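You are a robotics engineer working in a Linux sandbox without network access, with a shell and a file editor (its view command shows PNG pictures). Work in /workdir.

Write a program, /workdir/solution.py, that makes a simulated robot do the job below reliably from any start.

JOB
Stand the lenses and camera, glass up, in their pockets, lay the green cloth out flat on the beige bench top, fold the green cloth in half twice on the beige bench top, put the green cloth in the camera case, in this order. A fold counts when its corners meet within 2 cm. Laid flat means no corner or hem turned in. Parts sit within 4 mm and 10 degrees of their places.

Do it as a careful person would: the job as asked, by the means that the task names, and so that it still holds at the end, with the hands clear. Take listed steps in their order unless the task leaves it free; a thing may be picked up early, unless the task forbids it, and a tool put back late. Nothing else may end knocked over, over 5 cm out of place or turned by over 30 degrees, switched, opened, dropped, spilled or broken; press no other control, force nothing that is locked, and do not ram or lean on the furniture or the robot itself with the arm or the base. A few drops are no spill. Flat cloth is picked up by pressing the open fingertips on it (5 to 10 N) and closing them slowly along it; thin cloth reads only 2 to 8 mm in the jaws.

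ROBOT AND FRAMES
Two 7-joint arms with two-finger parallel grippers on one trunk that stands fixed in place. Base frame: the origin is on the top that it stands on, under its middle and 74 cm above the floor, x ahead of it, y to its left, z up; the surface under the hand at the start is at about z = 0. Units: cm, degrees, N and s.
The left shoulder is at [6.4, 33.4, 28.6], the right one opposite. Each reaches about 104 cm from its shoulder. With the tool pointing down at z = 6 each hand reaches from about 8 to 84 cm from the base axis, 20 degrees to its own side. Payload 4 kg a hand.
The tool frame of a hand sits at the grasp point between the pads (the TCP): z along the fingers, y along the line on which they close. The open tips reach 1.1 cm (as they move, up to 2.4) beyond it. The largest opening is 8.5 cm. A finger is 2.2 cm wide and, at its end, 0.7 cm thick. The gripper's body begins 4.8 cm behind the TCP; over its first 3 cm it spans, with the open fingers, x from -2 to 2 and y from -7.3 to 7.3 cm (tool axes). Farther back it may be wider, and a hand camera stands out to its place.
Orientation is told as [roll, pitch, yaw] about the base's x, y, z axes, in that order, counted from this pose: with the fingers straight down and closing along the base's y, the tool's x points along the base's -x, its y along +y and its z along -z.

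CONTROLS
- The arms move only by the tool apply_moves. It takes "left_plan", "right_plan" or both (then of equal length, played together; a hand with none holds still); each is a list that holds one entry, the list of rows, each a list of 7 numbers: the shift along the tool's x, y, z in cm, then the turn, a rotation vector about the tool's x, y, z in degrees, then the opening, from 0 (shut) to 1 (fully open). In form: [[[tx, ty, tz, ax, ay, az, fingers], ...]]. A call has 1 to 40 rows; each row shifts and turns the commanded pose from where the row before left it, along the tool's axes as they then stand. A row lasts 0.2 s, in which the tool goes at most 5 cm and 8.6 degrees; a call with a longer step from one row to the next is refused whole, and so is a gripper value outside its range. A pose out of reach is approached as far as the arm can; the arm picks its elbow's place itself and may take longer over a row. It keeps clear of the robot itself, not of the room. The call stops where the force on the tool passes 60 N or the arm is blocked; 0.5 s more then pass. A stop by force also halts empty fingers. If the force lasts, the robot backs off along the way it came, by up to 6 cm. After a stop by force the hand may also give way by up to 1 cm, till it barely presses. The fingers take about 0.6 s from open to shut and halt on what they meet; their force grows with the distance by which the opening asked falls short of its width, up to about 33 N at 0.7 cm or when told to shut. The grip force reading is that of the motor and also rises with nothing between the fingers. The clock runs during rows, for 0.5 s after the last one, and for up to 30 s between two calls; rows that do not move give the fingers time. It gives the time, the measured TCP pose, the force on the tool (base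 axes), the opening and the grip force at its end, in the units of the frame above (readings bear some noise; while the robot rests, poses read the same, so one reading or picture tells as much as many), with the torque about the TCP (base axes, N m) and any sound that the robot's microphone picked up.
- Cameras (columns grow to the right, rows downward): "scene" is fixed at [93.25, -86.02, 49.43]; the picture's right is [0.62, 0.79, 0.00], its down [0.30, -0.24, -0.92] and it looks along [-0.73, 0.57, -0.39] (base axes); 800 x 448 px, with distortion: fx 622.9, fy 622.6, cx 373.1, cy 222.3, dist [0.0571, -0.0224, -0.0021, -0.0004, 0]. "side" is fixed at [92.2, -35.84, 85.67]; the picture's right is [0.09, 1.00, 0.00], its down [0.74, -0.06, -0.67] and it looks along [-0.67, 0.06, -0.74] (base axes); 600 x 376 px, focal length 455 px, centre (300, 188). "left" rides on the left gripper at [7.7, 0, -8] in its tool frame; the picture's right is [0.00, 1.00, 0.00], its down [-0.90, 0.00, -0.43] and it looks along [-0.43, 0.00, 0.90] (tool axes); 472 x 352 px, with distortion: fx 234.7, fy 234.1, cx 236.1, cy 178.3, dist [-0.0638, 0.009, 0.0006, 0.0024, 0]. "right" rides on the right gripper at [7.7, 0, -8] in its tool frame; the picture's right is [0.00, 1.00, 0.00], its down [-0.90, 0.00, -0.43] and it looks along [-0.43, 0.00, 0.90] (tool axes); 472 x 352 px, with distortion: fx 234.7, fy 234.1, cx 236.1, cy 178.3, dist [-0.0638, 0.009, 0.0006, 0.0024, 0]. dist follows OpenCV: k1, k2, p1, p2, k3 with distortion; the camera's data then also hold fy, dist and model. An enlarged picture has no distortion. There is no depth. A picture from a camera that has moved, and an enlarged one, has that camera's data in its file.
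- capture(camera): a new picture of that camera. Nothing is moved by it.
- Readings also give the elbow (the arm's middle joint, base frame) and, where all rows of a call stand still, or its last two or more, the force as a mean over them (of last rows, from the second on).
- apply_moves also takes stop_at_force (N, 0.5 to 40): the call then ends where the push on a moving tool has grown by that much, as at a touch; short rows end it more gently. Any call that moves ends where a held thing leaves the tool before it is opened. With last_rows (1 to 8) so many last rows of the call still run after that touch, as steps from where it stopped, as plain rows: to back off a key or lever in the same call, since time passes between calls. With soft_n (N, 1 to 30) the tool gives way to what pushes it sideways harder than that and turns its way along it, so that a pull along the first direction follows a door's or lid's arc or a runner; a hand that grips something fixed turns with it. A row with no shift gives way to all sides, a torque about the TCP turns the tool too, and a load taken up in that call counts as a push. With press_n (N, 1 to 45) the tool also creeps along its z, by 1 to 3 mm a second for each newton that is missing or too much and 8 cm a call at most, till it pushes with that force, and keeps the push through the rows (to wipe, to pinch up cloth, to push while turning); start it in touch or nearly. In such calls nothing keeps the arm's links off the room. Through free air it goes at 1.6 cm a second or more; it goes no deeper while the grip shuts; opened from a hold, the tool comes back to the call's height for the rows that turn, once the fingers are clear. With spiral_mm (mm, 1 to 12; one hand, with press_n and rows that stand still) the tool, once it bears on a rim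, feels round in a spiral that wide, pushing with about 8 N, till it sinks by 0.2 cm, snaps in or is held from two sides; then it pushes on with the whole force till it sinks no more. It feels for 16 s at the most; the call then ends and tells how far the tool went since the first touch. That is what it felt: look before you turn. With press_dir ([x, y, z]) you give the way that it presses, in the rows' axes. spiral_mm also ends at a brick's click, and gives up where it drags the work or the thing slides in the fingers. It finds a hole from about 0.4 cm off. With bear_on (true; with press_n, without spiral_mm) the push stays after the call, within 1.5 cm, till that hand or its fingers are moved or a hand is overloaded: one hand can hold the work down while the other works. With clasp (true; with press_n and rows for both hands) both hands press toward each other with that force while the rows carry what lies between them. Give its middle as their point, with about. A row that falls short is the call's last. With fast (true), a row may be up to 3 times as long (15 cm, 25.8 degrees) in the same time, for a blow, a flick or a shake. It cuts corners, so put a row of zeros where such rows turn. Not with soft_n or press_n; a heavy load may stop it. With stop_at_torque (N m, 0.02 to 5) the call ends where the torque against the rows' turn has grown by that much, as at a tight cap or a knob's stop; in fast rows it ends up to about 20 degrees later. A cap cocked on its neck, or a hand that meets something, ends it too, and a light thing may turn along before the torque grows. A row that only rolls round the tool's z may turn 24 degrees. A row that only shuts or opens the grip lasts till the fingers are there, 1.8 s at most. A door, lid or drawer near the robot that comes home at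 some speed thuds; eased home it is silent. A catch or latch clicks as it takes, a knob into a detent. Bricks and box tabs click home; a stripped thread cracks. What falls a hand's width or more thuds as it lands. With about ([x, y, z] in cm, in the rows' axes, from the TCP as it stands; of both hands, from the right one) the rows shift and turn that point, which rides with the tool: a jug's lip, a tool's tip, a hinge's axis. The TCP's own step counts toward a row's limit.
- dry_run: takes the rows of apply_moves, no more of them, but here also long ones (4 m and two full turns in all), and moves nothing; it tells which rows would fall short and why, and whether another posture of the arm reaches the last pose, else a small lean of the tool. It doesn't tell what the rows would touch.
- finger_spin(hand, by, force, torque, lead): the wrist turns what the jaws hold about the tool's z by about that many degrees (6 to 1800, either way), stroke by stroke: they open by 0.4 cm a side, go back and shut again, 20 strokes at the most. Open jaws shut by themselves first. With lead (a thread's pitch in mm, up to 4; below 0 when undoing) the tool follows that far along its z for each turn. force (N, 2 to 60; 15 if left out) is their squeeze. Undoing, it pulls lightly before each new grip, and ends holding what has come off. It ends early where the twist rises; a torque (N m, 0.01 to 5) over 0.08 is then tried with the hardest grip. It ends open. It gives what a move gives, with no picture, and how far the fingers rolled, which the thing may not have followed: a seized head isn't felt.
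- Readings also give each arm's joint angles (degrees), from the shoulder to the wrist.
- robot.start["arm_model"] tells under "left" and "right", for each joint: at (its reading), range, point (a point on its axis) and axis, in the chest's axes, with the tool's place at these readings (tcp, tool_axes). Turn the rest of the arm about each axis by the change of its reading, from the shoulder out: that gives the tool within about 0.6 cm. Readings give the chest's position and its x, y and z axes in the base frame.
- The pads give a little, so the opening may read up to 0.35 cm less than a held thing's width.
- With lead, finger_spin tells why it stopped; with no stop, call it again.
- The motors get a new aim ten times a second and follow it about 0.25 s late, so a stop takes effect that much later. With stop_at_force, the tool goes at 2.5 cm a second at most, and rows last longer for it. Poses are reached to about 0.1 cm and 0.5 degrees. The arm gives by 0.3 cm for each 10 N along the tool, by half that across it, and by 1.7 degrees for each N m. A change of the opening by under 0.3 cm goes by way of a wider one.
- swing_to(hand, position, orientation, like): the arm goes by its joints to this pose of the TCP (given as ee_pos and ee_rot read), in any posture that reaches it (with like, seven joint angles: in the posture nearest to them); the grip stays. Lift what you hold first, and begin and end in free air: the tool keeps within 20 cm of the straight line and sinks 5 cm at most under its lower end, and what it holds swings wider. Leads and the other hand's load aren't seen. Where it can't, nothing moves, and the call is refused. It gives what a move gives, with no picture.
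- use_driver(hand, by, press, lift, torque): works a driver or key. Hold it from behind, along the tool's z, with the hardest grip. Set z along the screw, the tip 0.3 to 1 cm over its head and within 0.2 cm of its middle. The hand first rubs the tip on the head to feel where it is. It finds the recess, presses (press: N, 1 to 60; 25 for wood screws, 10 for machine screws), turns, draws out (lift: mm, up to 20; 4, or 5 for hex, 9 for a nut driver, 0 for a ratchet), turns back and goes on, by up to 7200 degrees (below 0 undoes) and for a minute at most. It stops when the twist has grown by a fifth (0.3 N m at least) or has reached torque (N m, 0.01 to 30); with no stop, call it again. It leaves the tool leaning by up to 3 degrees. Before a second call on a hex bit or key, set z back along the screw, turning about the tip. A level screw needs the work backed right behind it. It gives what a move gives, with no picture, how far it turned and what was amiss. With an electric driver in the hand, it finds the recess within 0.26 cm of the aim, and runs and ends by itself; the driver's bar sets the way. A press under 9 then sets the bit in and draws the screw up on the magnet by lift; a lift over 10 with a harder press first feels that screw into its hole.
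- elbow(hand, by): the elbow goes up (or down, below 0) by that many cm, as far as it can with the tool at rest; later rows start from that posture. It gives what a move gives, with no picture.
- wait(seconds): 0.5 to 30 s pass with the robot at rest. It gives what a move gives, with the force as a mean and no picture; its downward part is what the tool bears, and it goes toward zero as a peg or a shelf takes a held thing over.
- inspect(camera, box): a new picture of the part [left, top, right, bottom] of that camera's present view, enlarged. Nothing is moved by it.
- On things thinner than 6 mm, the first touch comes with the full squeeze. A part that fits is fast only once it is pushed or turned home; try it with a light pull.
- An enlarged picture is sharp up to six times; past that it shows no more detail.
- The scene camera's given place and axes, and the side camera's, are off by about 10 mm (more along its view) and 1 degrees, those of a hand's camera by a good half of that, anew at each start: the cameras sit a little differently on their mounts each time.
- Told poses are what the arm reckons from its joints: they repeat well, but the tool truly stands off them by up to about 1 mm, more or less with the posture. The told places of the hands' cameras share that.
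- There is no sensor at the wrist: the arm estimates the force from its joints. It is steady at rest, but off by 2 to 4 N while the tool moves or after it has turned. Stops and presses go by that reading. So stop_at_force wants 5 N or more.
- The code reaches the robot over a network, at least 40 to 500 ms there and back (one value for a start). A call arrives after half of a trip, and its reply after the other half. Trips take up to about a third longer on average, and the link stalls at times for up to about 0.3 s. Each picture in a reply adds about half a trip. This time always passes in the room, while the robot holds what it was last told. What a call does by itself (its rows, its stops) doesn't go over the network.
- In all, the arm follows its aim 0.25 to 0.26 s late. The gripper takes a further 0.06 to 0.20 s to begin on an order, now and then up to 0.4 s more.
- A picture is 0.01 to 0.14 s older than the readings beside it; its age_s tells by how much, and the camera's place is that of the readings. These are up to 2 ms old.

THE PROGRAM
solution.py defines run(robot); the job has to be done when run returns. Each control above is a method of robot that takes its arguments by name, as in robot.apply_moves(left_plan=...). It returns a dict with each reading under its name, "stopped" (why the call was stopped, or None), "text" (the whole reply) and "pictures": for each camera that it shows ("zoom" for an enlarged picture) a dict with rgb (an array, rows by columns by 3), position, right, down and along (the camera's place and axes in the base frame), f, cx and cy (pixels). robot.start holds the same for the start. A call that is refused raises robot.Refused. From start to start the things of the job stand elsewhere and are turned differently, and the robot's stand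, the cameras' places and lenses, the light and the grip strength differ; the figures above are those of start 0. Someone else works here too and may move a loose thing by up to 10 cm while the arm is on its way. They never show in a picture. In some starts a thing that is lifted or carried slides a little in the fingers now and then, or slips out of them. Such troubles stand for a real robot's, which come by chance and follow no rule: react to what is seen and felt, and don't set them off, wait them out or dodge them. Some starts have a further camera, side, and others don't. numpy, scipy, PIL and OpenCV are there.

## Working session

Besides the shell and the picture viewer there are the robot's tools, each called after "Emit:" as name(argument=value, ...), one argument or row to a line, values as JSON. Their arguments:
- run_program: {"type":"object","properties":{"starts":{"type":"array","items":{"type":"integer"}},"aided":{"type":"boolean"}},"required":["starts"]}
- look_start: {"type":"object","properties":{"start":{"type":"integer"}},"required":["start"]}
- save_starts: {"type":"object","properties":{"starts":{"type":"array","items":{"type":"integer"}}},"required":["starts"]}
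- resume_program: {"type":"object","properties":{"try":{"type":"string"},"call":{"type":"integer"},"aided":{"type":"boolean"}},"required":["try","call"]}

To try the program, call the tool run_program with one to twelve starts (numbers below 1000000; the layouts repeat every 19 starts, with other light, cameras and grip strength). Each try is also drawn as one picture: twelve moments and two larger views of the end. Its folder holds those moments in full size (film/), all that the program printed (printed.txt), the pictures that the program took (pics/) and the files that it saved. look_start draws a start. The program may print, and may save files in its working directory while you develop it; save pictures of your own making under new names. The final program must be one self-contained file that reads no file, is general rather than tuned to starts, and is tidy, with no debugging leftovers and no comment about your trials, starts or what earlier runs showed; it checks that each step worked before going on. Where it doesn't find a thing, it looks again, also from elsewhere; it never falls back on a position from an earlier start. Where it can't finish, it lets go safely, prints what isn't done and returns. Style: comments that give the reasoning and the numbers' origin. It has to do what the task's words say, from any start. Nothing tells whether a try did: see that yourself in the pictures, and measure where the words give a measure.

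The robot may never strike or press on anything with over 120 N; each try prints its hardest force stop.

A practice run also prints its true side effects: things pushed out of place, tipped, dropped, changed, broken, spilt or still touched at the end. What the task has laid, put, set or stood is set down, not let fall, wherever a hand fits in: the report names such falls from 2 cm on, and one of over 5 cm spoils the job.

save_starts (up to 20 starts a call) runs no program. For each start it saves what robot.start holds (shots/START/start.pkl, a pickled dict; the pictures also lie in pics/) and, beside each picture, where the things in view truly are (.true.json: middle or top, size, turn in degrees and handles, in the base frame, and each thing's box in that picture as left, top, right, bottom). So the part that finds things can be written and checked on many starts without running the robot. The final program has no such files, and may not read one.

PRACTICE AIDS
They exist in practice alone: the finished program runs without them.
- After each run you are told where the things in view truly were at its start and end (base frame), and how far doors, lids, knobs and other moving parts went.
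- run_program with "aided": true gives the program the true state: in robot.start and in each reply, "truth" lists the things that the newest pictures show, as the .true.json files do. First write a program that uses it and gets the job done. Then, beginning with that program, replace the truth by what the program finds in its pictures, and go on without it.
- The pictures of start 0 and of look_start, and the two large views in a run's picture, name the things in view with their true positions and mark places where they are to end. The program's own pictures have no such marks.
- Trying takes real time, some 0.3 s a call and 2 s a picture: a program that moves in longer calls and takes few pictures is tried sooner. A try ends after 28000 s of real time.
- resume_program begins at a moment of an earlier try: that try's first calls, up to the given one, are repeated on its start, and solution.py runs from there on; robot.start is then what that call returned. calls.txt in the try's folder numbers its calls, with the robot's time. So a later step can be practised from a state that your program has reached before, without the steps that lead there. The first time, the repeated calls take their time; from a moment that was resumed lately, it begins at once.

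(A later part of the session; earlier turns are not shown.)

```bash
cd /workdir; cat src/a_rig.py
```

```text
import collections
import functools
import itertools

import cv2
import numpy as np
from scipy import ndimage
from scipy.spatial.transform import Rotation

HANDS = ("left", "right")
SIDE = {"left": 1.0, "right": -1.0}
OTHER = {"left": "right", "right": "left"}
UP = np.array([0.0, 0.0, 1.0])
DOWN = np.diag([-1.0, 1.0, -1.0])  # the tool's axes at roll = pitch = yaw = 0


class Trouble(Exception):
    """A step did not work; whoever catches it looks again and retries."""


# ---------------------------------------------------------------- geometry

def unit(v):
    v = np.asarray(v, float)
    return v / np.maximum(np.linalg.norm(v, axis=-1, keepdims=True), 1e-9)


def length(v):
    return np.linalg.norm(v, axis=-1)


def at_height(p, z):
    return np.array([p[0], p[1], z], float)


def heading(degrees):
    return np.array([np.cos(np.radians(degrees)), np.sin(np.radians(degrees)), 0.0])


def bearing(v):
    return float(np.degrees(np.arctan2(v[1], v[0])))


def wrap(degrees):
    return (degrees + 180.0) % 360.0 - 180.0


def turn(axis, degrees):
    return cv2.Rodrigues(unit(axis) * np.radians(degrees))[0]


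def turn_between(a, b):
    """Rotation vector (degrees, in a's axes) that takes the axes a to the axes b."""
    return Rotation.from_matrix(a.T @ b).as_rotvec(degrees=True)


def tool_axes(yaw, lean=0.0, toward=0.0):
    """Fingers down at that yaw, then leant so that they point toward a bearing."""
    return turn(heading(toward - 90), lean) @ turn(UP, yaw) @ DOWN


def lean_and_yaw(axes):
    """Undoes tool_axes: the lean as a rotation vector, and the yaw, in degrees."""
    lean = unit(np.cross(-UP, axes[:, 2])) * np.degrees(np.arccos(np.clip(-axes[2, 2], -1, 1)))
    return lean, bearing(-(turn(lean, -length(lean)) @ axes)[:, 0])


# ---------------------------------------------------------------- the arms

# From arm_model: shoulder to elbow, elbow to wrist, wrist to TCP.
UPPER_ARM, FOREARM, WRIST = 42.1, 31.4, 30.95


def shoulder(hand):
    return np.array([6.0, 33.0 * SIDE[hand], 28.6])


def posture(hand, p, axes):
    """Joint angles for a tool pose with the elbow straight up, or None if out of reach."""
    d = p - WRIST * axes[:, 2] - shoulder(hand)
    cos_elbow = (d @ d - UPPER_ARM ** 2 - FOREARM ** 2) / (2 * UPPER_ARM * FOREARM)
    if abs(cos_elbow) > 1:
        return None
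    elbow = np.arccos(cos_elbow)
    swing = np.arctan2(d[1], d[0])
    lift = np.arctan2(np.hypot(d[0], d[1]), d[2]) - np.arctan2(
        FOREARM * np.sin(elbow), UPPER_ARM + FOREARM * cos_elbow)
    ca, sa, cb, sb = np.cos(swing), np.sin(swing), np.cos(lift + elbow), np.sin(lift + elbow)
    m = np.array([[ca * cb, sa * cb, -sb], [-sa, ca, 0], [ca * sb, sa * sb, cb]]) @ axes
    s = SIDE[hand]
    return np.degrees([-s * swing, lift, 0.0, elbow, s * np.arctan2(m[1, 2], m[0, 2]),
                       np.arccos(np.clip(m[2, 2], -1, 1)), s * np.arctan2(-m[2, 1], m[2, 0])])


def easy_yaw(hand, p):
    """The yaw that leaves the last joint in the middle of its range."""
    return bearing(np.asarray(p, float) - shoulder(hand)) + 180.0


def strain(hand, p, axes, bent_back=False):
    """Under 1 the pose is comfortable. Beyond, a joint nears its end, and the arm answers
    that by throwing its elbow out, as far as the walls behind and beside the bench. The wrist is
    bent_back if the tool got there by tipping outward in the arm's own plane."""
    q = posture(hand, p, axes)
    if q is None:
        return 9.0
    if bent_back:
        q[4:] = 0, 61, 0  # as good as mid-range
    # Two arms' radii and the camera on the wrist want 19 cm from the other arm's column.
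    gap = min(length((at - shoulder(OTHER[hand]))[:2]) for at in (p - WRIST * axes[:, 2],
                                                                  p - WRIST / 2 * axes[:, 2]))
    return max(abs(q[0]) / 95, (45 - q[1]) / 50, abs(q[3] - 80) / 58, abs(q[4]) / 110,
               abs(q[5] - 61) / 49, abs(q[6]) / 122, 1 + (19 - gap) / 20)


def between(hand, start, end, shares):
    """Poses on the straight way between two, turning the way round the last joint allows."""
    leans, yaws = [], []
    for p, axes in (start[:2], end[:2]):
        lean, yaw = lean_and_yaw(axes)
        middle = easy_yaw(hand, p - WRIST * axes[:, 2])
        leans.append(lean)
        yaws.append(middle + wrap(yaw - middle))
    poses = []
    for share in shares:
        lean = leans[0] + share * (leans[1] - leans[0])
        yaw = yaws[0] + share * (yaws[1] - yaws[0])
        poses.append((start[0] + share * (end[0] - start[0]),
                      turn(lean, length(lean)) @ turn(UP, yaw) @ DOWN))
    return poses


def tip_reach(opening):
    """How far the tips stand beyond the TCP: they swing on 5.7 cm links, from 1.1 to 2.4 cm."""
    return np.sqrt(5.7 ** 2 - (opening / 2 - 0.55) ** 2) - 3.27


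def easy_pose(hand, tip, wanted, toward=None):
    """The pose with the shut fingertips at tip, leant from the wanted axes as little as
    comfortable reach allows: toward that bearing or back, else in the arm's own plane."""
    if toward is None:
        toward = bearing(tip - shoulder(hand))
    best = None
    for lean in np.arange(-55, 56, 2.5):
        axes = turn(heading(toward - 90), lean) @ wanted
        p = tip - tip_reach(0) * axes[:, 2]
        cost = max(strain(hand, p, axes), 0.92) + abs(lean) / 400
        if best is None or cost < best[0]:
            best = cost, p, axes
    return best[1:]


@functools.lru_cache(None)
def hand_skin(opening):
    """Points on the pads, the fingers' backs and the balls of hand_balls, in the tool's axes."""
    middles, radii = hand_balls(np.zeros(3), np.eye(3), opening)
    spokes = unit(np.array(list(np.ndindex(3, 3, 3))) - 1)
    fingers = [(x * wide, s * (opening / 2 + out), tip_reach(opening) - back - more)
               for wide, out, back in ((1.1, 0, 0), (1.1, 0.75, 0), (0.8, 1.5, 0.8))
               for x in (-1, 0, 1) for s in (-1, 1) for more in (0, 1.5, 3)]
    return np.vstack([fingers, *(middles[:, None] + radii[:, None, None] * spokes)])


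def hand_balls(p, axes, opening):
    """Middles and radii of balls that cover the hand behind its pads: links, knuckles, camera,
    the two boxes on the wrist, the body and the wrist joint."""
    balls = np.array([ball for s in (-1, 1) for ball in (
        (0, s * (opening / 2 + 1.3), tip_reach(opening) - 5.4, 1.9), (0, s * 5.2, -7.0, 2.1),
        (6.5, s * 3.0, -15.0, 2.3))] + [
        (8.2, 0, -9.3, 2.3), (-4.8, 0, -11.0, 2.2), (0, 0, -10.0, 4.0), (0, 0, -16.0, 4.3),
        (0, 0, -23.0, 4.5), (0, 0, -WRIST, 6.0)])
    return p + balls[:, :3] @ axes.T, balls[:, 3]


def arm_balls(hand, p, axes, opening):
    """hand_balls and more of them along the arm. The robot keeps its links' axes 11 cm apart."""
    middles, radii = hand_balls(p, axes, opening)
    q = posture(hand, p, axes)
    if q is None:
        return middles, radii
    elbow = shoulder(hand) + UPPER_ARM * turn(heading(90 - SIDE[hand] * q[0]), q[1]) @ UP
    links = np.vstack([np.linspace(shoulder(hand), elbow, 10), np.linspace(elbow, middles[-1], 7)])
    return np.vstack([middles, links]), np.r_[radii, np.full(len(links), 5.5)]


def clearance(balls, others):
    return (length(balls[0][:, None] - others[0]) - balls[1][:, None] - others[1]).min()


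# ---------------------------------------------------------------- pictures

# A hand camera's place, and its right, down and along as columns, in the tool's axes.
CAMERA_PLACE = np.array([7.7, 0.0, -8.0])
CAMERA_AXES = turn([0, 1, 0], -25.45) @ turn(UP, 90)


class View:
    """A hand camera's picture. mount is that camera's error (shift in cm, turn in degrees, both
    in its own axes); all its views share the array, so calibrating corrects the older ones too."""

    def __init__(self, picture, mount, tool, opening):
        self.tool, self.opening = tool, opening
        self.rgb = np.ascontiguousarray(picture["rgb"])
        # For ratios of brightness; the 12 drowns the grain in the dark.
        self.smooth = cv2.GaussianBlur(self.rgb.astype(np.float32), (0, 0), 0.7) + 12
        self.mount = mount
        # Counted from the told pose of the tool, so that its error cancels when the tool goes there.
        self.told_eye = tool[0] + tool[1] @ CAMERA_PLACE
        self.told_axes = tool[1] @ CAMERA_AXES
        self.focal = np.array([picture["f"], picture.get("fy", picture["f"])], float)
        self.centre = np.array([picture["cx"], picture["cy"]]) - 0.5  # to count from a pixel's middle
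        self.dist = np.array(picture.get("dist", np.zeros(5)), float)
        self.size = np.array(self.rgb.shape[1::-1])

    @property
    def eye(self):
        return self.told_eye + self.told_axes @ self.mount[:3]

    @property
    def axes(self):
        return self.told_axes @ turn(self.mount[3:], length(self.mount[3:]))

    def pixels(self, points):
        local = (np.asarray(points, float) - self.eye) @ self.axes
        xy = local[..., :2] / np.maximum(local[..., 2:], 1e-3)
        if self.dist.any():
            k1, k2, p1, p2, _ = self.dist
            x, y = xy[..., 0], xy[..., 1]
            r = np.minimum(x * x + y * y, 2.5)  # the polynomial folds back outside the picture
            gain = 1 + k1 * r + k2 * r * r
            xy = np.stack([x * gain + 2 * p1 * x * y + p2 * (r + 2 * x * x),
                           y * gain + 2 * p2 * x * y + p1 * (r + 2 * y * y)], axis=-1)
        return xy * self.focal + self.centre

    def rays(self, pixels):
        xy = (np.asarray(pixels, float).reshape(-1, 1, 2) - self.centre) / self.focal
        xy = cv2.undistortPoints(xy, np.eye(3), self.dist).reshape(-1, 2)
        return unit(np.c_[xy, np.ones(len(xy))] @ self.axes.T)

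    def on_plane(self, pixels, z):
        rays = self.rays(pixels)
        return self.eye + rays * ((z - self.eye[2]) / rays[:, 2:])

    def inside(self, pixels):
        return np.all((pixels >= 0) & (pixels <= self.size - 1), axis=-1)

    def bench_colour(self):
        """The colour of the pale things in the picture, mostly bench; it tells the colour cast."""
        total = self.smooth.sum(axis=2)
        pale = (np.ptp(self.smooth, axis=2) < 0.085 * total) & (total > np.percentile(total, 60))
        return np.median(self.smooth[pale], axis=0) if pale.sum() > 500 else np.full(3, total.mean() / 2.5)

    def cover(self, bodies):
        """A mask of the pixels that these convex bodies, each given by points, cover."""
        mask = np.zeros(self.rgb.shape[:2], np.uint8)
        for points in bodies:
            hull = cv2.convexHull(np.clip(self.pixels(points), -2e4, 2e4).round().astype(np.int32))
            cv2.fillConvexPoly(mask, hull, 1)
        return mask

    def fingers(self):
        """A mask of the hand's own pads and links, with 0.1 cm to spare."""
        p, axes = self.tool
        gap, tip = self.opening / 2, tip_reach(self.opening) - 0.28  # as the pads show in pictures
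        return self.cover(p + box_points(middle, half) @ axes.T for s in (-1, 1) for middle, half in (
            ((0, s * (gap + 0.4), tip - 1.9), (1.2, 0.5, 2.0)),
            ((0, s * (gap + 1.1), tip - 2.6), (0.9, 0.6, 2.2)),
            ((0, s * (gap + 1.6), tip - 6.2), (2.0, 1.8, 2.4))))

    def pad_outline(self):
        """Points and tangents on the three edges of each pad that stand against the background."""
        p, axes = self.tool
        gap, tip = self.opening / 2, tip_reach(self.opening) - 0.28
        edges = np.array([[(1.1, gap + 0.55, tip), (1.1, gap + 0.15, tip)],
                          [(0.55, gap - 0.04, tip), (-0.65, gap - 0.04, tip)],
                          [(-1.1, gap + 0.03, tip - 0.9), (-1.1, gap + 0.03, tip - 3.0)]])
        points = [np.linspace(a, b, 10) for s in (-1, 1) for a, b in edges * (1, s, 1)]
        tangents = [-s * unit(b - a) for s in (-1, 1) for a, b in edges * (1, s, 1)]
        return p + np.vstack(points) @ axes.T, np.repeat(tangents, 10, axis=0) @ axes.T


# ---------------------------------------------------------------- the robot

FULL_OPENING = 8.5
ROW_SECONDS = 0.2


class Rig:
    """Moves in the base frame and pictures, on top of the robot's own calls."""

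    def __init__(self, robot):
        self.robot = robot
        self.state = dict(robot.start)
        self.opening = {hand: min(self.width(hand), FULL_OPENING) for hand in HANDS}
        self.mount = {hand: np.zeros(6) for hand in HANDS}
        self.first_view = {hand: View(robot.start["pictures"][hand], self.mount[hand],
                                      self.pose(hand), self.width(hand)) for hand in HANDS}

    def call(self, name, **arguments):
        try:
            reply = getattr(self.robot, name)(**arguments)
        except self.robot.Refused as refusal:
            raise Trouble(f"{name} was refused: {refusal}") from None
        self.state.update(reply)
        return reply

    def pose(self, hand):
        told = Rotation.from_euler("xyz", self.state[hand + "_ee_rot"], degrees=True)
        return np.array(self.state[hand + "_ee_pos"], float), told.as_matrix() @ DOWN

    def width(self, hand):
        return float(self.state[hand + "_width"])

    def squeeze(self, hand):
        return float(self.state[hand + "_gripper_force"])

    def force(self, hand):
        return np.array(self.state[hand + "_force"], float)

    def move(self, paths, speed=20.0, rest=0, **options):
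        """Takes each hand named in paths through its list of (position, axes) or (position, axes,
        opening in cm), the hands in step, at up to speed cm/s. Tells why it stopped, or None."""
        now = {hand: (*self.pose(hand), self.opening[hand]) for hand in paths}
        rows = {hand: [] for hand in paths}
        for goals in zip(*paths.values()):
            goals = {hand: (*goal, now[hand][2])[:3] for hand, goal in zip(paths, goals)}
            count = 1
            for hand, goal in goals.items():
                way = between(hand, now[hand], goal, np.linspace(0, 1, 5))
                degrees = 4 * max(length(turn_between(a[1], b[1])) for a, b in zip(way, way[1:]))
                count = max(count, degrees / 8.0,  # a row may turn 8.6 degrees
                            length(goal[0] - now[hand][0]) / (speed * ROW_SECONDS),
                            abs(goal[2] - now[hand][2]) / (speed * ROW_SECONDS))
            count = int(np.ceil(count))
            shares = np.arange(1, count + 1) / count
            for hand, goal in goals.items():
                p, axes, opening = now[hand]
                for share, (next_p, next_axes) in zip(shares, between(hand, now[hand], goal, shares)):
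                    fingers = np.clip((opening + share * (goal[2] - opening)) / FULL_OPENING, 0, 1)
                    row = [*(axes.T @ (next_p - p)), *turn_between(axes, next_axes), fingers]
                    rows[hand].append([float(value) for value in row])
                    p, axes = next_p, next_axes
                now[hand] = goal
        for hand in paths:
            rows[hand] += [[0.0] * 6 + rows[hand][-1][6:]] * rest
            self.opening[hand] = now[hand][2]
        for first in range(0, len(rows[hand]), 40):
            plans = {hand + "_plan": [rows[hand][first:first + 40]] for hand in paths}
            stopped = self.call("apply_moves", **plans, **options)["stopped"]
            if stopped:
                return stopped
        return None

    def glide(self, paths, **options):
        """A move on which nothing should be met or lost."""
        stopped = self.move(paths, **options)
        if stopped:
            raise Trouble(stopped)
        for hand, path in paths.items():  # the robot holds an arm back from the other without a word
            p, axes = self.pose(hand)
            if length(p - path[-1][0]) > 1.0 or length(turn_between(axes, path[-1][1])) > 5:
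                raise Trouble(f"the {hand} hand fell short of its aim")

    def swing(self, hand, p, axes):
        angles = Rotation.from_matrix(axes @ DOWN).as_euler("xyz", degrees=True)
        self.call("swing_to", hand=hand, position=p.tolist(), orientation=angles.tolist(),
                  like=posture(hand, p, axes).tolist())

    def raise_elbow(self, hand):
        """Rows let the elbow drift sideways, toward the walls; this puts it back on top."""
        q = posture(hand, *self.pose(hand))
        if q is not None:
            top = shoulder(hand)[2] + UPPER_ARM * np.cos(np.radians(q[1]))
            sag = top - self.state[hand + "_elbow"][2]
            if sag > 1.0:
                self.call("elbow", hand=hand, by=float(sag + 1.0))

    def look(self, hand, points=None):
        """A picture from that hand: the whole, or enlarged on these points."""
        p, axes = self.pose(hand)
        if points is None:
            picture = self.call("capture", camera=hand)["pictures"][hand]
        else:
            # The camera rides on the tool, so its first picture tells where a point of the
            # tool's frame shows.
            first = self.first_view[hand]
            pixels = first.pixels((np.asarray(points) - p) @ axes @ first.tool[1].T + first.tool[0])
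            half = np.clip((np.ptp(pixels, axis=0) / first.size).max(), 1 / 6, 1) * first.size / 2
            middle = np.clip((pixels.min(axis=0) + pixels.max(axis=0)) / 2, half, first.size - half)
            box = [int(round(v)) for v in (*(middle - half), *(middle + half))]
            picture = self.call("inspect", camera=hand, box=box)["pictures"]["zoom"]
        return View(picture, self.mount[hand], (p, axes), self.width(hand))


def viewpoint(hand, target, distance, slant=0.0, toward=0.0, twist=0.0):
    """A comfortable tool pose whose camera sees target from that distance, as nearly as may be
    along a line slanted toward a bearing and with the last joint twisted that far."""
    best = None
    wanted = tool_axes(0, slant, toward)[:, 2]
    outward = heading(bearing(target - shoulder(hand)))
    for give in np.linspace(-0.9, 0.9, 13):
        sight = unit(wanted + give * outward)
        for less in (1.0, 0.7, 0.4, 0.0):
            axes = tool_axes(easy_yaw(hand, target - (distance + 20) * sight) + less * twist,
                             np.degrees(np.arccos(-sight[2])), bearing(sight))
            # The part of the picture above the fingers has its middle 18 degrees off the tool's z.
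            axes = axes @ turn([0, 1, 0], 18)
            p = target - distance * sight - axes @ CAMERA_PLACE
            cost = 20 * max(strain(hand, p, axes) - 0.95, 0) + abs(give) + 0.5 * (1 - less)
            if best is None or cost < best[0]:
                best = cost, p, axes
    return best[1:]


def box_points(middle, half):
    signs = np.array([[x, y, z] for x in (-1, 1) for y in (-1, 1) for z in (-1, 1)])
    return np.asarray(middle) + signs * half
```

```bash
cd /workdir; cat src/d_clothsee.py src/e_scene.py src/i_main.py
```

```text
# ---------------------------------------------------------------- seeing the cloth

def greenness(view):
    """About 0 on bench, case and robot, 0.2 to 0.4 on the cloth; shadows don't change it."""
    red, green, blue = np.moveaxis((view.smooth - 6) / (view.bench_colour() - 6), 2, 0)
    return np.minimum((green - red) / (green + red), 3 * (green - blue) / (green + blue) + 0.08)


OUTLINE_STEP = 0.2
Tip = collections.namedtuple("Tip", "place inward angle")


def cloth_rim(view):
    """The pixels round the largest green patch, or None."""
    green = cv2.resize(greenness(view), None, fx=2, fy=2)
    mask = cv2.morphologyEx((green > 0.075).astype(np.uint8), cv2.MORPH_OPEN, np.ones((3, 3)))
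    mask = cv2.morphologyEx(mask, cv2.MORPH_CLOSE, np.ones((5, 5)))  # the sheen on a crease is grey
    count, labels = cv2.connectedComponents(mask)
    sure = np.bincount(labels[green > 0.18], minlength=count)
    sure[0] = 0
    if sure.max() < 600:
        return None
    rims, _ = cv2.findContours((labels == sure.argmax()).astype(np.uint8), cv2.RETR_EXTERNAL,
                               cv2.CHAIN_APPROX_NONE)
    return max(rims, key=len)[:, 0] / 2 - 0.25


class Outline:
    """The outline of the lying cloth, anticlockwise, in the base frame."""

    def __init__(self, view, rim, z=0.15):
        self.view = view
        self.cut_off = bool(rim.min() < 1 or np.any(rim > view.size - 2))
        points = ndimage.gaussian_filter1d(view.on_plane(rim, z), 1.2, axis=0, mode="wrap")
        moments = cv2.moments(points[:, :2].astype(np.float32))
        self.area = moments["m00"]
        self.middle = np.array([moments["m10"] / self.area, moments["m01"] / self.area, 0])
        if cv2.contourArea(points[:, :2].astype(np.float32), oriented=True) < 0:
            points = points[::-1]
        run = np.r_[0, np.cumsum(length(np.diff(points, axis=0)))]
        even = np.arange(0, run[-1], OUTLINE_STEP)
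        self.points = np.c_[np.interp(even, run, points[:, 0]), np.interp(even, run, points[:, 1]),
                            np.zeros(len(even))]

    def angles(self, arm):
        """The inner angle at each point between the chords of that length, and its bisector."""
        steps = int(arm / OUTLINE_STEP)
        ahead, back = (np.roll(self.points, k, axis=0) - self.points for k in (-steps, steps))
        first = np.degrees(np.arctan2(ahead[:, 1], ahead[:, 0]))
        angle = (np.degrees(np.arctan2(back[:, 1], back[:, 0])) - first) % 360
        return angle, first + angle / 2

    def tips(self, bluntest=140):
        """The points that stick out."""
        wide, inward = self.angles(4.0)
        angle = (wide + self.angles(1.2)[0]) / 2
        least = ndimage.minimum_filter1d(angle, int(4.0 / OUTLINE_STEP), mode="wrap")
        return [Tip(self.points[k], inward[k], angle[k])
                for k in np.flatnonzero((angle == least) & (angle < bluntest))]

    def beside(self, place, along=0.0):
        """The point that lies so far along the outline from the one nearest to a place."""
        k = (length(self.points - place).argmin() + round(along / OUTLINE_STEP)) % len(self.points)
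        angle, inward = self.angles(2.0)
        return Tip(self.points[k], inward[k], angle[k])

    def shift_in(self, view, spot):
        """How far a closer view has the outline round a spot shifted: by the arms' errors, a few
        mm. Raises Trouble if it shows something else there."""
        grid = plane_grid(spot[:2] - 8, spot[:2] + 8, 0.1, 0.15)
        pixels = view.pixels(grid)
        usable = view.inside(pixels) & (sample(cv2.dilate(view.fingers(), np.ones((9, 9))), pixels) == 0)
        green = sample(greenness(view), pixels) > 0.075
        before = np.zeros(np.add(green.shape, 20), np.uint8)
        cv2.fillPoly(before, [np.round(160 * (self.points - grid[0, 0] + 1)[:, 1::-1]).astype(np.int32)], 1, shift=4)
        wrong = 0.01 * cv2.matchTemplate(before.astype(np.float32), green.astype(np.float32), cv2.TM_SQDIFF,
                                         mask=usable.astype(np.float32))  # in cm2
        shifts = -plane_grid((-1, -1), (1.05, 1.05), 0.1, 0)
        best = np.unravel_index((wrong + 1.5 * length(shifts)).argmin(), wrong.shape)
        print("shift_in", shifts[best], wrong[best], 0.01 * usable.sum())
        if wrong[best] > 0.002 * usable.sum():
            raise Trouble("the cloth isn't where it was")
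        return shifts[best]

    def corners(self):
        """The four corners of a cloth that lies about square to the bench: near left, near right,
        far right, far left. Each is where its two hems would meet; also gives how far the cloth
        stays from that point, which is more than a few mm if the corner is turned in."""
        (_, _), _, slant = cv2.minAreaRect(self.points[:, :2].astype(np.float32))
        slant = (slant + 68) % 90 - 68
        stretch = np.arange(2.5 / OUTLINE_STEP, 9.0 / OUTLINE_STEP).astype(int)
        corners = []
        for diagonal in (135, 225, 315, 45):
            tip = np.argmax(self.points @ heading(slant + diagonal))
            normals, offsets = [], []
            for way in (-1, 1):
                hem = self.points[(tip + way * stretch) % len(self.points), :2]
                normals.append(np.linalg.svd(hem - hem.mean(axis=0))[2][1])
                offsets.append(normals[-1] @ hem.mean(axis=0))
            corners.append(at_height(np.linalg.lstsq(normals, offsets, rcond=None)[0], 0))
        corners = np.array(corners)
        return corners, length(corners[:, None] - self.points).min(axis=1)

    def waviness(self, corners):
        """How far the outline strays from the straight lines between these corners."""
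        polygon = corners[:, :2].astype(np.float32)
        return max(abs(cv2.pointPolygonTest(polygon, (x, y), True)) for x, y, _ in self.points[::3])


def front_edge(view, y):
    """The x at which the pale bench ends and the darker floor shows, or None."""
    grid = plane_grid((45, y - 25), (75, y + 25), 0.2, 0)
    pixels = view.pixels(grid)
    blue = np.log(sample(view.smooth, pixels)[..., 2])
    usable = view.inside(pixels) & (sample(ndimage.maximum_filter(greenness(view), 5), pixels) < 0.075)
    usable = usable[:-6] & usable[6:]
    drop = ((blue[:-6] - blue[6:]) * usable).sum(axis=1) / np.maximum(usable.sum(axis=1), 120)
    return grid[drop.argmax() + 3, 0, 0] if drop.max() > 0.2 else None


# ---------------------------------------------------------------- what stands where

class Relief:
    """The heights of everything on the bench, on a raster."""

    LOW, HIGH, STEP = np.array([-15.0, -100.0]), np.array([95.0, 100.0]), 0.2

    def __init__(self, case, parts):
        grid = plane_grid(self.LOW, self.HIGH, self.STEP, 0)
        self.heights = case.height(grid).astype(np.float32)
        for part in sorted(parts, key=lambda part: np.vstack(part.bodies())[:, 2].max()):
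            corners = np.vstack(part.bodies())
            cv2.fillConvexPoly(self.heights, cv2.convexHull(self.cells(corners)[:, ::-1].copy()),
                               corners[:, 2].max())
        self.wall_y = case.board.origin[1] + 63  # on the left, at the bench's end
        self.widened = {}

    def cells(self, points):
        cells = np.round((points[..., :2] - self.LOW) / self.STEP).astype(np.int32)
        return np.clip(cells, 0, np.array(self.heights.shape, np.int32) - 1)

    def room(self, points, margin):
        """How far the lowest of these points is above whatever stands within margin of it."""
        if margin not in self.widened:
            size = 2 * round(margin / self.STEP) + 1
            self.widened[margin] = cv2.dilate(self.heights,
                                              cv2.getStructuringElement(cv2.MORPH_ELLIPSE, (size, size)))
        return (points[:, 2] - self.widened[margin][tuple(self.cells(points).T)]).min()

    def cramped(self, points):
        """Whether any of these points comes near the wall, the trunk or an arm's column."""
        columns = np.array([np.zeros(3), *map(shoulder, HANDS)])
        return points[:, 1].max() > self.wall_y - 3 or length((points[:, None] - columns)[..., :2]).min() < 8


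def posed(points, pose):
    return pose[0] + points @ pose[1].T


def raised(pose, by):
    return pose[0] + by * UP, pose[1]


def low_way(hand, start, end, points, relief, spare):
    """Poses from start to above end, just so high that these points, which ride with the tool,
    pass spare cm over and beside everything. The way bends round the arm's own column."""
    poses = between(hand, start, end, np.linspace(0, 1, 41))
    spokes = np.array([at_height(p - WRIST * axes[:, 2] - shoulder(hand), 0) for p, axes in poses])
    lack = np.maximum(min(length(spokes[0]), length(spokes[-1]), 32) - length(spokes), 0)
    poses = [(p + push, axes) for (p, axes), push in zip(poses, lack[:, None] * unit(spokes))]
    needed = [pose[0][2] + spare - relief.room(posed(points, pose), spare) for pose in poses]
    level = max((z for z, (p, _) in zip(needed, poses) if z > p[2]), default=0)
    return [(at_height(p, max(p[2], z)), axes)
            for z, (p, axes) in zip([level] * 6 + needed[-1:], poses[::8] + poses[-1:])]


class Scene:
    """What is known of the bench, and the ways across it."""

    def __init__(self, rig):
        self.rig = rig
        self.case = None
        self.parts = {}

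    def relief(self, without=None):
        return Relief(self.case, [part for name, part in self.parts.items() if name != without])

    def travel(self, hand, pose, opening=FULL_OPENING, other_stays=False):
        """Takes the empty hand to a pose, or as far above it as clears everything by 1.6 cm. The other
        arm makes way if it has to and its fingers are open."""
        rig, other = self.rig, OTHER[hand]
        if length(rig.pose(hand)[0] - pose[0]) + length(turn_between(rig.pose(hand)[1], pose[1])) < 1:
            return
        points = np.vstack([hand_skin(opening), hand_skin(round(rig.width(hand), 1))])
        relief = self.relief()
        p, axes = rig.pose(hand)
        way = [(p, axes)]
        if axes[2, 0] > 0.5 and axes[:, 2] @ unit(at_height(p - shoulder(hand), 0)) > 0.6:
            # A wrist that is bent back comes forward the way it went.
            way += low_way(hand, way[0], easy_pose(hand, p, tool_axes(easy_yaw(hand, p))), points, relief, 1.6)
        way += low_way(hand, way[-1], pose, points, relief, 1.6)
        if rig.opening[other] > 0 and not other_stays:
            balls = arm_balls(other, *rig.pose(other), rig.width(other))
            if min(clearance(arm_balls(hand, *step, opening), balls) for step in way[2:]) < 2:
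                self.park(other, other_stays=True)
        rig.glide({hand: way[1:2] + [(*step, opening) for step in way[2:]]}, rest=1)
        rig.raise_elbow(hand)

    def park(self, hand, other_stays=False):
        """Takes a hand to its own side, out of the other's way and sight."""
        y = self.case.origin[1]
        p = np.array([33, max(y + 50, 40) if hand == "left" else min(y - 45, -35), 36.0])
        self.travel(hand, (p, tool_axes(easy_yaw(hand, p))), other_stays=other_stays)

    def look_at(self, hand, target, distance, slant=0.0, toward=0.0, twist=0.0, points=None):
        self.travel(hand, viewpoint(hand, target, distance, slant, toward, twist))
        return self.rig.look(hand, points)

    def get_bearings(self):
        """Unwinds the wrists, finds the case, and calibrates each hand's camera on its foam."""
        rig = self.rig
        rig.swing("right", np.array([40, -45, 40.0]), tool_axes(180))
        rig.swing("left", np.array([43, 12, 40.0]), tool_axes(180))
        self.case = self.search_case("left")
        for hand in ("right", "left"):
            self.park(OTHER[hand])
            for _ in range(3):
                if self.calibrate(hand):
                    break
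                self.case = self.search_case(hand)
            else:
                raise Trouble(f"the {hand} camera's pictures of the case don't agree")

    def search_case(self, hand):
        first = 12 if self.case is None else self.case.origin[1]
        for y in (first, first - 15, first + 15):
            self.rig.glide({hand: [easy_pose(hand, np.array([43, y, 37.6]), tool_axes(180))]}, rest=1)
            case = find_case(self.rig.look(hand))
            if case:
                return case
        raise Trouble("the case isn't to be seen")

    def calibrate(self, hand):
        rig, strip = self.rig, self.case.strip()
        outward = bearing(strip.mean(axis=0) - shoulder(hand))
        views, pad_views = [], []
        for way in ((25, 22, outward + 90, -70), (34, 0, 0, 0), (25, 22, outward - 90, 70)):
            self.travel(hand, viewpoint(hand, strip.mean(axis=0), *way), 4.0)
            views.append(rig.look(hand, strip))
            pad_views.append(rig.look(hand, posed(box_points([0, 0, 0.5], [1.2, 3.8, 2.0]), rig.pose(hand))))
        rig.mount[hand][:] = 0
        case, share = fit_case(views, [find_strip(view, self.case) for view in views],
                               mounts=[rig.mount[hand]], pad_views=pad_views)
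        print("calibrated", hand, case.pose, share, rig.mount[hand])
        if share < 0.6:
            rig.mount[hand][:] = 0
            return False
        self.case = case
        return True

    def seat(self, name):
        """The part as it stands in its pocket."""
        return Part(name, self.case.pocket(name) + SHAPES[name][1] / 2 * UP, self.case.axes)

    def seated(self, name):
        """Whether the part was last seen in its pocket, inside the job's 4 mm and 10 degrees."""
        part = self.parts.get(name)
        return part is not None and length(part.middle - self.seat(name).middle) < 0.35 and part.tilt < 8

    def follow_case(self, case):
        """Takes a new measure of the case; what sits in its pockets has gone along."""
        seated = list(filter(self.seated, SHAPES))
        case.board = self.case.board
        self.case = case
        self.parts.update({name: self.seat(name) for name in seated})

    def measure_case(self, hand):
        """Finds the case again from above, also if it was moved. The grip stays."""
        rig = self.rig
        for enough in (0.87, 0.8, 0.7):  # the long sides alone make up 0.77
            strip = self.case.strip()
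            self.travel(hand, viewpoint(hand, strip.mean(axis=0), 27, 15, 180), rig.opening[hand])
            view = rig.look(hand, strip)
            case, share = max((fit_case([view], [guess], self.parts.values())
                               for guess in (self.case, find_strip(view, self.case))), key=lambda fit: fit[1])
            print("case", case.pose, share)
            if share > enough:
                return self.follow_case(case)
            self.follow_case(self.search_case(hand))
        raise Trouble("the pockets aren't to be seen")

    def check_pockets(self, hand):
        """Measures the parts believed to be in their pockets, and forgets those that aren't there."""
        self.rig.move({hand: [(*raised(self.rig.pose(hand), 2), FULL_OPENING)]})
        self.measure_case(hand)
        for name in list(filter(self.seated, SHAPES)):
            seat = self.seat(name)
            view = self.rig.look(hand, box_points(seat.middle + UP, 3.0))
            # Held upright and at the seat's height, one that leans or stands high shows off to one side.
            self.parts[name], share = refit_part(
                seat, view, self.hiding(view, seat),
                lambda part: 10 * np.r_[part.middle[2] - seat.middle[2], 2 * part.axis[:2]],
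                all_round(0.15), (0.15, 0.12))
            print("pocket", name, self.parts[name].middle - seat.middle, self.parts[name].tilt, share)
            if share < 0.72 or not self.seated(name):
                del self.parts[name]

    def hiding(self, view, part):
        """A mask of where the fingers, nearer parts or a pocket's walls hide this part."""
        distance = length(part.middle - view.eye)
        mask = view.fingers() | view.cover(
            body for other in self.parts.values() for body in other.bodies()
            if other.name != part.name and length(other.middle - view.eye) < distance)
        if within(self.case.to_own(part.middle), *Case.FOAM):
            points = part.to_base(1.15 * skin(part.name, 0.3)[0])
            if points[:, 2].min() < Case.FOAM_Z - 1:
                mask |= 1 - view.cover([points[points[:, 2] > Case.FOAM_Z + 0.3]])
        return mask


# ---------------------------------------------------------------- the job

def attempt(step, times=2):
    """Runs a step, and again if it meets trouble. Tells whether it got through."""
    for _ in range(times):
        try:
            step()
            return True
        except Trouble as trouble:
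            print(f"Trouble: {trouble}.")
    return False


def run(robot):
    rig = Rig(robot)
    scene = Scene(rig)
    if not attempt(scene.get_bearings):
        print("Nothing is done: the case wasn't found.")
        return
    stowing, folding = Stowing(scene), Folding(scene)
    stowing.run()
    attempt(lambda: let_go(rig))
    if all(map(scene.seated, SHAPES)):
        folding.run()
        attempt(folding.put_down)
        attempt(lambda: scene.park("left"))
        attempt(lambda: scene.check_pockets("right"))
        stowing.run()  # in case a part has been knocked since
        attempt(lambda: let_go(rig))
    for hand in HANDS:
        attempt(lambda: scene.park(hand))
    undone = [f"standing the {name} in its pocket" for name in SHAPES if not scene.seated(name)]
    undone += ["laying the cloth flat", "the first fold", "the second fold", "putting the cloth in the case"][folding.stage:]
    print("Not done: " + "; ".join(undone) + "." if undone else "All done.")
```

```bash
cd /workdir; cat dev/hook.py dev/resbase.py dev/exp11.py dev/b.sh; cat dev/u14.py dev/sum.py
```

```text
# ---- dev instrumentation
import time as _t, pickle as _pk
np.set_printoptions(precision=2,suppress=True,linewidth=200)
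_T0=_t.time(); _N=[0]; _TR={}; _V=[0]
def log(*a):
    with open('log.txt','a') as f: f.write(' '.join(str(x) for x in a)+'\n')
print=log
_call=Rig.call
def _c(self,name,**k):
    try: r=_call(self,name,**k)
    except Trouble as e:
        log('   ! REFUSED',e); raise
    _N[0]+=1
    for t in r.get('truth',[]):
        if 'centre' in t: _TR[t['name']]=t
    if name not in('capture','inspect','dry_run'):
        hs=[h for h in HANDS if h+'_plan' in k or k.get('hand')==h]
        log('   #%d %.0fs/%.0f %s'%(_N[0],self.state['clock'],_t.time()-_T0,name[:5]),*['%s %s F%s w%.2f g%.0f el%s'%(h[0],np.round(self.pose(h)[0],2),np.round(self.force(h)),self.width(h),self.state[h+'_gripper_force'],np.round(self.state[h+'_elbow'])) for h in hs],(r['stopped'] or '')[:110],*[l for l in r['text'].split('\n') if not l.startswith(('left','right','clock','chest','stopped'))])
    return r
Rig.call=_c
_look=Rig.look
def _l(self,hand,points=None):
    v=_look(self,hand,points); _V[0]+=1; v.n=_V[0]
    pic=dict(next(iter(self.state['pictures'].values())))
    cv2.imwrite('v%03d.png'%v.n,pic.pop('rgb')[:,:,::-1])
    with open('views.pkl','ab') as f: _pk.dump(dict(n=v.n,pic=pic,hand=hand,pose={h:self.pose(h) for h in HANDS},width={h:self.width(h) for h in HANDS},mount=self.mount[hand].copy(),truth=dict(_TR),call=_N[0]),f)
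    log('   view',v.n,hand,'#%d'%_N[0])
    return v
Rig.look=_l
def snap(rig,cam='side'):
    if cam in rig.robot.start['pictures']: rig.call('capture',camera=cam)
def cl():
    t=_TR.get('green cloth')
    if t: log('CLOTH',t['own_corners'],t['top_z'],t['lies_open'],{k:v for k,v in t.items() if k not in('name','centre','corners','own_corners','top_z','lies_open')} or '')
    return t
_LAY={0: [27.1, -67.5], 1: [28.1, -77.1], 2: [24.6, -73.0], 3: [23.2, -37.6], 4: [26.1, -71.9], 5: [21.8, -78.6], 6: [28.1, -74.6], 7: [28.6, -42.7], 8: [22.5, -44.7], 9: [24.8, -38.3], 10: [24.9, -75.2], 11: [27.0, -72.6], 12: [28.9, -43.8], 13: [28.2, -78.8], 14: [22.5, -39.7], 15: [24.3, -77.2], 16: [18.4, -73.6], 17: [23.0, -74.4], 18: [18.5, -43.6]}
def layout():
    c=_TR['green cloth']['centre'][:2]
    return min(_LAY,key=lambda k:length(np.subtract(_LAY[k],c)))

class _R:
    def __init__(s,robot): s._r=robot; s.start=dict(robot.start); s.Refused=robot.Refused
    def __getattr__(s,n): return getattr(s._r,n)
_FIX={}; _Z=[0]
def zoom(rig,p,half=20,cam=None,tag=''):
    cam=cam or 'scene'
    if cam not in _FIX:
        try: _FIX[cam]=rig.call('capture',camera=cam)['pictures'][cam]
        except Trouble: _FIX[cam]=None
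    c=_FIX[cam]
    if c is None: return
    d=np.asarray(p,float)-c['position']; z=d@c['along']; u=c['f']*(d@c['right'])/z+c['cx']; v=c['f']*(d@c['down'])/z+c['cy']; h=half*c['f']/z
    H,W=c['rgb'].shape[:2]; u=np.clip(u,h,W-h); v=np.clip(v,.7*h,H-.7*h)
    r=rig.call('inspect',camera=cam,box=[int(u-h),int(v-.7*h),int(u+h),int(v+.7*h)])
    _Z[0]+=1; cv2.imwrite('z%02d_%s.png'%(_Z[0],tag),r['pictures']['zoom']['rgb'][:,:,::-1]); log('   zoom',_Z[0],tag); cl()
def resumed(robot):
    key=np.r_[robot.start['right_ee_pos'],robot.start['left_ee_pos']]
    for t in robot.start.get('truth',[]):
        if 'centre' in t: _TR[t['name']]=t
    cc=_TR['green cloth']['centre']
    e=min(_RES,key=lambda e:length(key-e[2])+length(np.subtract(cc,e[5])))
    log('RESUMED',e[0],e[1],length(key-e[2]),length(np.subtract(cc,e[5]))); cl()
    r=_R(robot); r.start['pictures']=dict(robot.start['pictures']); r.start['pictures']['left']=robot.capture(camera='left')['pictures']['left']; _N[0]=e[1]+1
    rig=Rig(r); scene=Scene(rig); scene.case=Case(*e[4])
    for h in HANDS: rig.mount[h][:]=e[3][h]
    v=rig.first_view['right']
    return e[0],rig,scene,Outline(v,cloth_rim(v))
_run=run
def run(robot):
    import traceback
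    try: go(robot)
    except SystemExit: pass
    except Exception: log('EXC',traceback.format_exc())
def report(f,name,stage):
    f.stage=stage; o=f.survey(); t=cl(); c,g=o.corners(); k=np.array(t['own_corners'])
    D=np.sort(length(k[:,None]-k),axis=1)
    log('SURVEY',name,'->',f.judge(o),'miss %.1f'%(D[:,1].max() if stage==FLAT else D.max()),'area %.0f'%o.area,'gaps',g,'sides',length(c-np.roll(c,-1,0)),'wav %.2f'%o.waviness(c),c[:,:2].round(1).tolist())
    return o

def _rep(self,tag):
    self.rig.call('capture',camera='scene'); t=cl()
    log('HELD',tag,[self.tip(h).round(2).tolist() for h in HANDS])
def scoop_axes(trail,pitch):
    return turn(heading(trail),-pitch)@np.c_[heading(trail),-UP,heading(trail+90)]
def scoop_pose(tip,axes,opening):
    """lower pad's tip at tip"""
    return tip-axes@(0,opening/2,tip_reach(opening)),axes,opening
_F=Folding
class Folding(_F):
    ROUNDS=30; last='heap'; n=0; DELTA=1.0; GATHER=2.5; PITCH=33
    def hanging(self):
        if self.last in('quarter','pack'):
            zoom(self.rig,sum(map(self.fingers.tip,HANDS))/2-7*UP,22,tag=self.last); log('HELD','hang',[self.fingers.tip(h).round(2).tolist() for h in HANDS])
    def judge(self,o):
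        s=_F.judge(self,o); t=cl(); c,g=o.corners(); k=np.array(t['own_corners']); D=np.sort(length(k[:,None]-k),axis=1)
        log('SURVEY',self.last,'->',s,'miss %.1f'%(D[:,1].max() if self.last=='halve' else D.max()),'area %.0f'%o.area,'gaps',g,'sides',length(c-np.roll(c,-1,0)),'wav %.2f'%o.waviness(c),c[:,:2].round(1).tolist())
        if self.last in('quarter','pack') and D.max()<7:
            z=1.3*(self.last=='pack'); q=at_height(c[FAR_RIGHT]+(-1,1,0),z); self.rig.look('right',box_points(at_height(o.middle,z),(11,11,0)))
            self.scene.look_at('right',q,20,45,135,points=q+circle(4.5,0,12))
            if self.last=='quarter':
                q=c[NEAR_RIGHT]+(2,0,0); self.scene.look_at('right',q,20,55,90,points=q+circle(4.5,0,12))
            if self.last=='quarter' and D.max()<4: s=QUARTERED
        if s==PACKED: s=0
        T=_t.time()-_T0
        if T>2300 or s==0 and T>1500: raise SystemExit
        return s
    def pack(self,o):
        self.T_BITE=(2.8,3.4)[(layout0//2+self.n)%2]; self.n+=1; log('VARIANT',self.T_BITE); Folding.last='pack'; _F.pack(self,o)
    def quarter(self,outline):
        Folding.last='quarter'; self.GATHER=(2.4,3.3)[layout0%2]; log('VARIANT',self.GATHER)
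        rig,fingers=self.rig,self.fingers
        c=outline.corners()[0]
        t=unit(c[NEAR_LEFT]+c[FAR_LEFT]-c[NEAR_RIGHT]-c[FAR_RIGHT]); trail=bearing(t); u=heading(trail+90)
        spine,hem=[end+((outline.beside(end).place-end)@u)*u for end in (c[:2].mean(0),c[2:].mean(0))]
        pinches={'left':ridge_pinch(spine-2.2*u,trail,6.0),'right':ridge_pinch(hem+1.9*u+self.DELTA*t,trail,8.3)}
        way=(15.5,(self.edge_x-18,self.left_y-1.5,1.8))
        route=self.routes([spine-2.2*u,hem+2.2*u],*way)['left']
        pinches['left']=pinches['left']._replace(route=[(place,tr-route[0][1]) for place,tr in (*route[:3:2],route[-1])])
        poses=fingers.approach(outline,pinches)
        pushes=fingers.touch_down(pinches,poses)
        fingers.sweep(pinches,pushes,self.GATHER)
        p,a=rig.pose('right'); mid=p+tip_reach(rig.opening['right'])*a[:,2]
        mouth=hem+((mid-hem)@t)*t
        log('MOUTH',mouth,mid,trail)
        box=box_points(mouth+u+1.5*UP,3.0)
        rig.look('right',box)
        axes=scoop_axes(trail,self.PITCH)
        rig.glide({'right':[(p+5*UP,a,rig.opening['right']+0.8),scoop_pose(mouth-u+6*UP,scoop_axes(trail,self.PITCH+8),5),scoop_pose(mouth-1.2*u+2.5*UP,axes,5)]},speed=15)
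        rig.glide({'right':[scoop_pose(mouth-1.0*u+0.9*UP,axes,5)]},speed=6,rest=1)
        rig.look('right',box)
        rig.glide({'right':[scoop_pose(mouth+2.2*u+0.9*UP,axes,5)]},speed=4,rest=1)
        rig.look('right',box); zoom(rig,mouth,14,tag='in')
        rig.glide({'right':[scoop_pose(mouth+2.6*u+2.2*UP,axes,4),scoop_pose(mouth+2.6*u+2.6*UP,axes,0)]},speed=4,rest=1)
        fingers.tighten('right')
        rig.look('right',box)
        log('pinch','right',rig.width('right'),rig.squeeze('right'),fingers.tip('right'))
        fingers.close({'left':pinches['left']},pushes)
        _rep(fingers,'pinch')
        tips=list(map(fingers.tip,HANDS)); off={'left':np.zeros(3),'right':self.DELTA*t+1.2*UP}
        ways={hand:[(place+turn(UP,tr-route[0][1])@off[hand],turn(UP,tr-route[0][1])@rig.pose(hand)[1],tr+90*(hand=='right')) for place,tr in route]
              for hand,route in self.routes([tips[0],tips[1]-off['right']],*way).items()}
        fingers.carry({hand:steps[:1] for hand,steps in ways.items()},speed=12,rest=1)
        self.hanging()
        fingers.carry({hand:steps[1:3] for hand,steps in ways.items()},rest=2)
        self.hanging()
        fingers.carry({hand:steps[3:] for hand,steps in ways.items()})
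        self.middle=at_height(sum(map(fingers.tip,HANDS))/2+(7,0,0),0)
        tip,axes,u=fingers.tip('right'),rig.pose('right')[1],heading(90)
        box=box_points(tip,3.5)
        rig.look('right',box); _rep(fingers,'down')
        rig.move({'right':[scoop_pose(tip,axes,2.5),scoop_pose(at_height(tip-0.5*u,1.3),axes,3.5),scoop_pose(at_height(tip-5*u,1.3),axes,3.5)]},speed=5,rest=1)
        rig.look('right',box); _rep(fingers,'out')
        rig.move({'right':[raised(rig.pose('right'),8)]})
        fingers.release(['left'],2.8*heading(180))
def _w(n):
    def f(self,*a):
        Folding.last=n; return getattr(_F,n)(self,*a)
    setattr(Folding,n,f)
for n in 'shake_out lay_again halve'.split(): _w(n)
def go(robot):
    global layout0
    for t in robot.start.get('truth',[]):
        if 'centre' in t: _TR[t['name']]=t
    layout0=(layout()+2)%19
    if layout() in FULL: return _run(robot)
    rig=Rig(robot); scene=Scene(rig); scene.get_bearings(); f=Folding(scene)
    f.run(); log('END',f.stage)
FULL=(5,8)
#!/bin/sh
cd /workdir; cat src/*.py dev/hook.py dev/resbase.py dev/exp$1.py > solution.py; shift; for a in "$@"; do echo "$a" >> solution.py; done; python3 -c "compile(open('solution.py').read(),'s','exec')"; date +%T
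import sys,glob,re,numpy as np
np.set_printoptions(precision=1,suppress=True,linewidth=200,sign=' ',floatmode='fixed')
what=sys.argv[2]
for d in sorted(glob.glob(f'/workdir/runs/{sys.argv[1]}_start*'),key=lambda d:int(d.split('start')[1])):
    s=d.split('start')[1]; order=None; buf=[]; W={}
    for l in open(d+'/log.txt'):
        if l.startswith('CLOTH'): k=np.array(eval(l[6:l.index(']]')+2]))
        if l.startswith('pinch'): W[l.split()[1][0]]=l.split()[2]
        if l.startswith('HELD'):
            a,b=np.array(eval(l[l.index('['):])); u=(b-a)/np.linalg.norm(b-a); q=k[order]-b; al=q@u; ac=np.linalg.norm(q-np.outer(al,u),axis=1)
            buf.append('      %-5s len %s along %s'%(l.split()[1],ac,al))
        if l.startswith('SURVEY'):
            w=l.split(); c=np.array(eval(l[l.rindex('[['):]))
            if w[3]=='1': order=[np.linalg.norm(k[:,:2]-q,axis=1).argmin() for q in c]; order=[order[i] for i in (3,0,1,2)]
            if w[1] in('halve','quarter','pack') and order is not None:
                u=c[1]-c[0]; u/=np.linalg.norm(u); M=np.array([u,[-u[1],u[0]]]).T; q=(k[order,:2]-c[1])@M
                if w[1]=='halve': prev='halve top-bottom L %s R %s'%(q[0]-q[1],q[3]-q[2])
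                else:
                    now='      laid  len %s along %s -> %s'%(q[:,1],q[:,0],w[5])
                    if w[1]==what: print(s,prev.strip(),W); print('\n'.join(buf[-3:]+[now]))
                    prev=now
            buf=[]
import sys,re,glob
for d in sorted(glob.glob(f'/workdir/runs/{sys.argv[1]}_start*'),key=lambda d:int(d.split('start')[1])):
    s=d.split('start')[1]
    if len(sys.argv)>2 and s not in sys.argv[2:]: continue
    out=[]; op=''
    for l in open(d+'/log.txt'):
        if l.startswith('VARIANT'): out.append(l[8:].strip()+' ::')
        if l.startswith('CLOTH'): op=l.split(']]')[1].split()[1]
        if l.startswith('Looking'): out.append('!'+l[15:48].strip())
        if l.startswith(('tail','apex')): out.append(l[0]+re.search(r'angle=np.float64\((\d+)',l)[1])
        if l.startswith('stretched'): out.append('s%.0f'%float(l.split()[1]))
        if l.startswith('regrip'): out.append('^')
        if l.startswith('pinch'): w=l.split(); out.append(w[1][0].upper()+('' if float(w[3])>14 else '(%d)'%float(w[3])) if float(w[2])>0.04 else w[1][0])
        if l.startswith('SURVEY'): w=l.split(); out.append(f'[{w[1][:4]}>{w[3]} {op}'+(' m'+w[5] if w[1] in('halve','quarter','pack','shift') else '')+']')
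        if l.startswith(('EXC','END')): out.append(l[:12].strip())
    print(s,' '.join(out))
```

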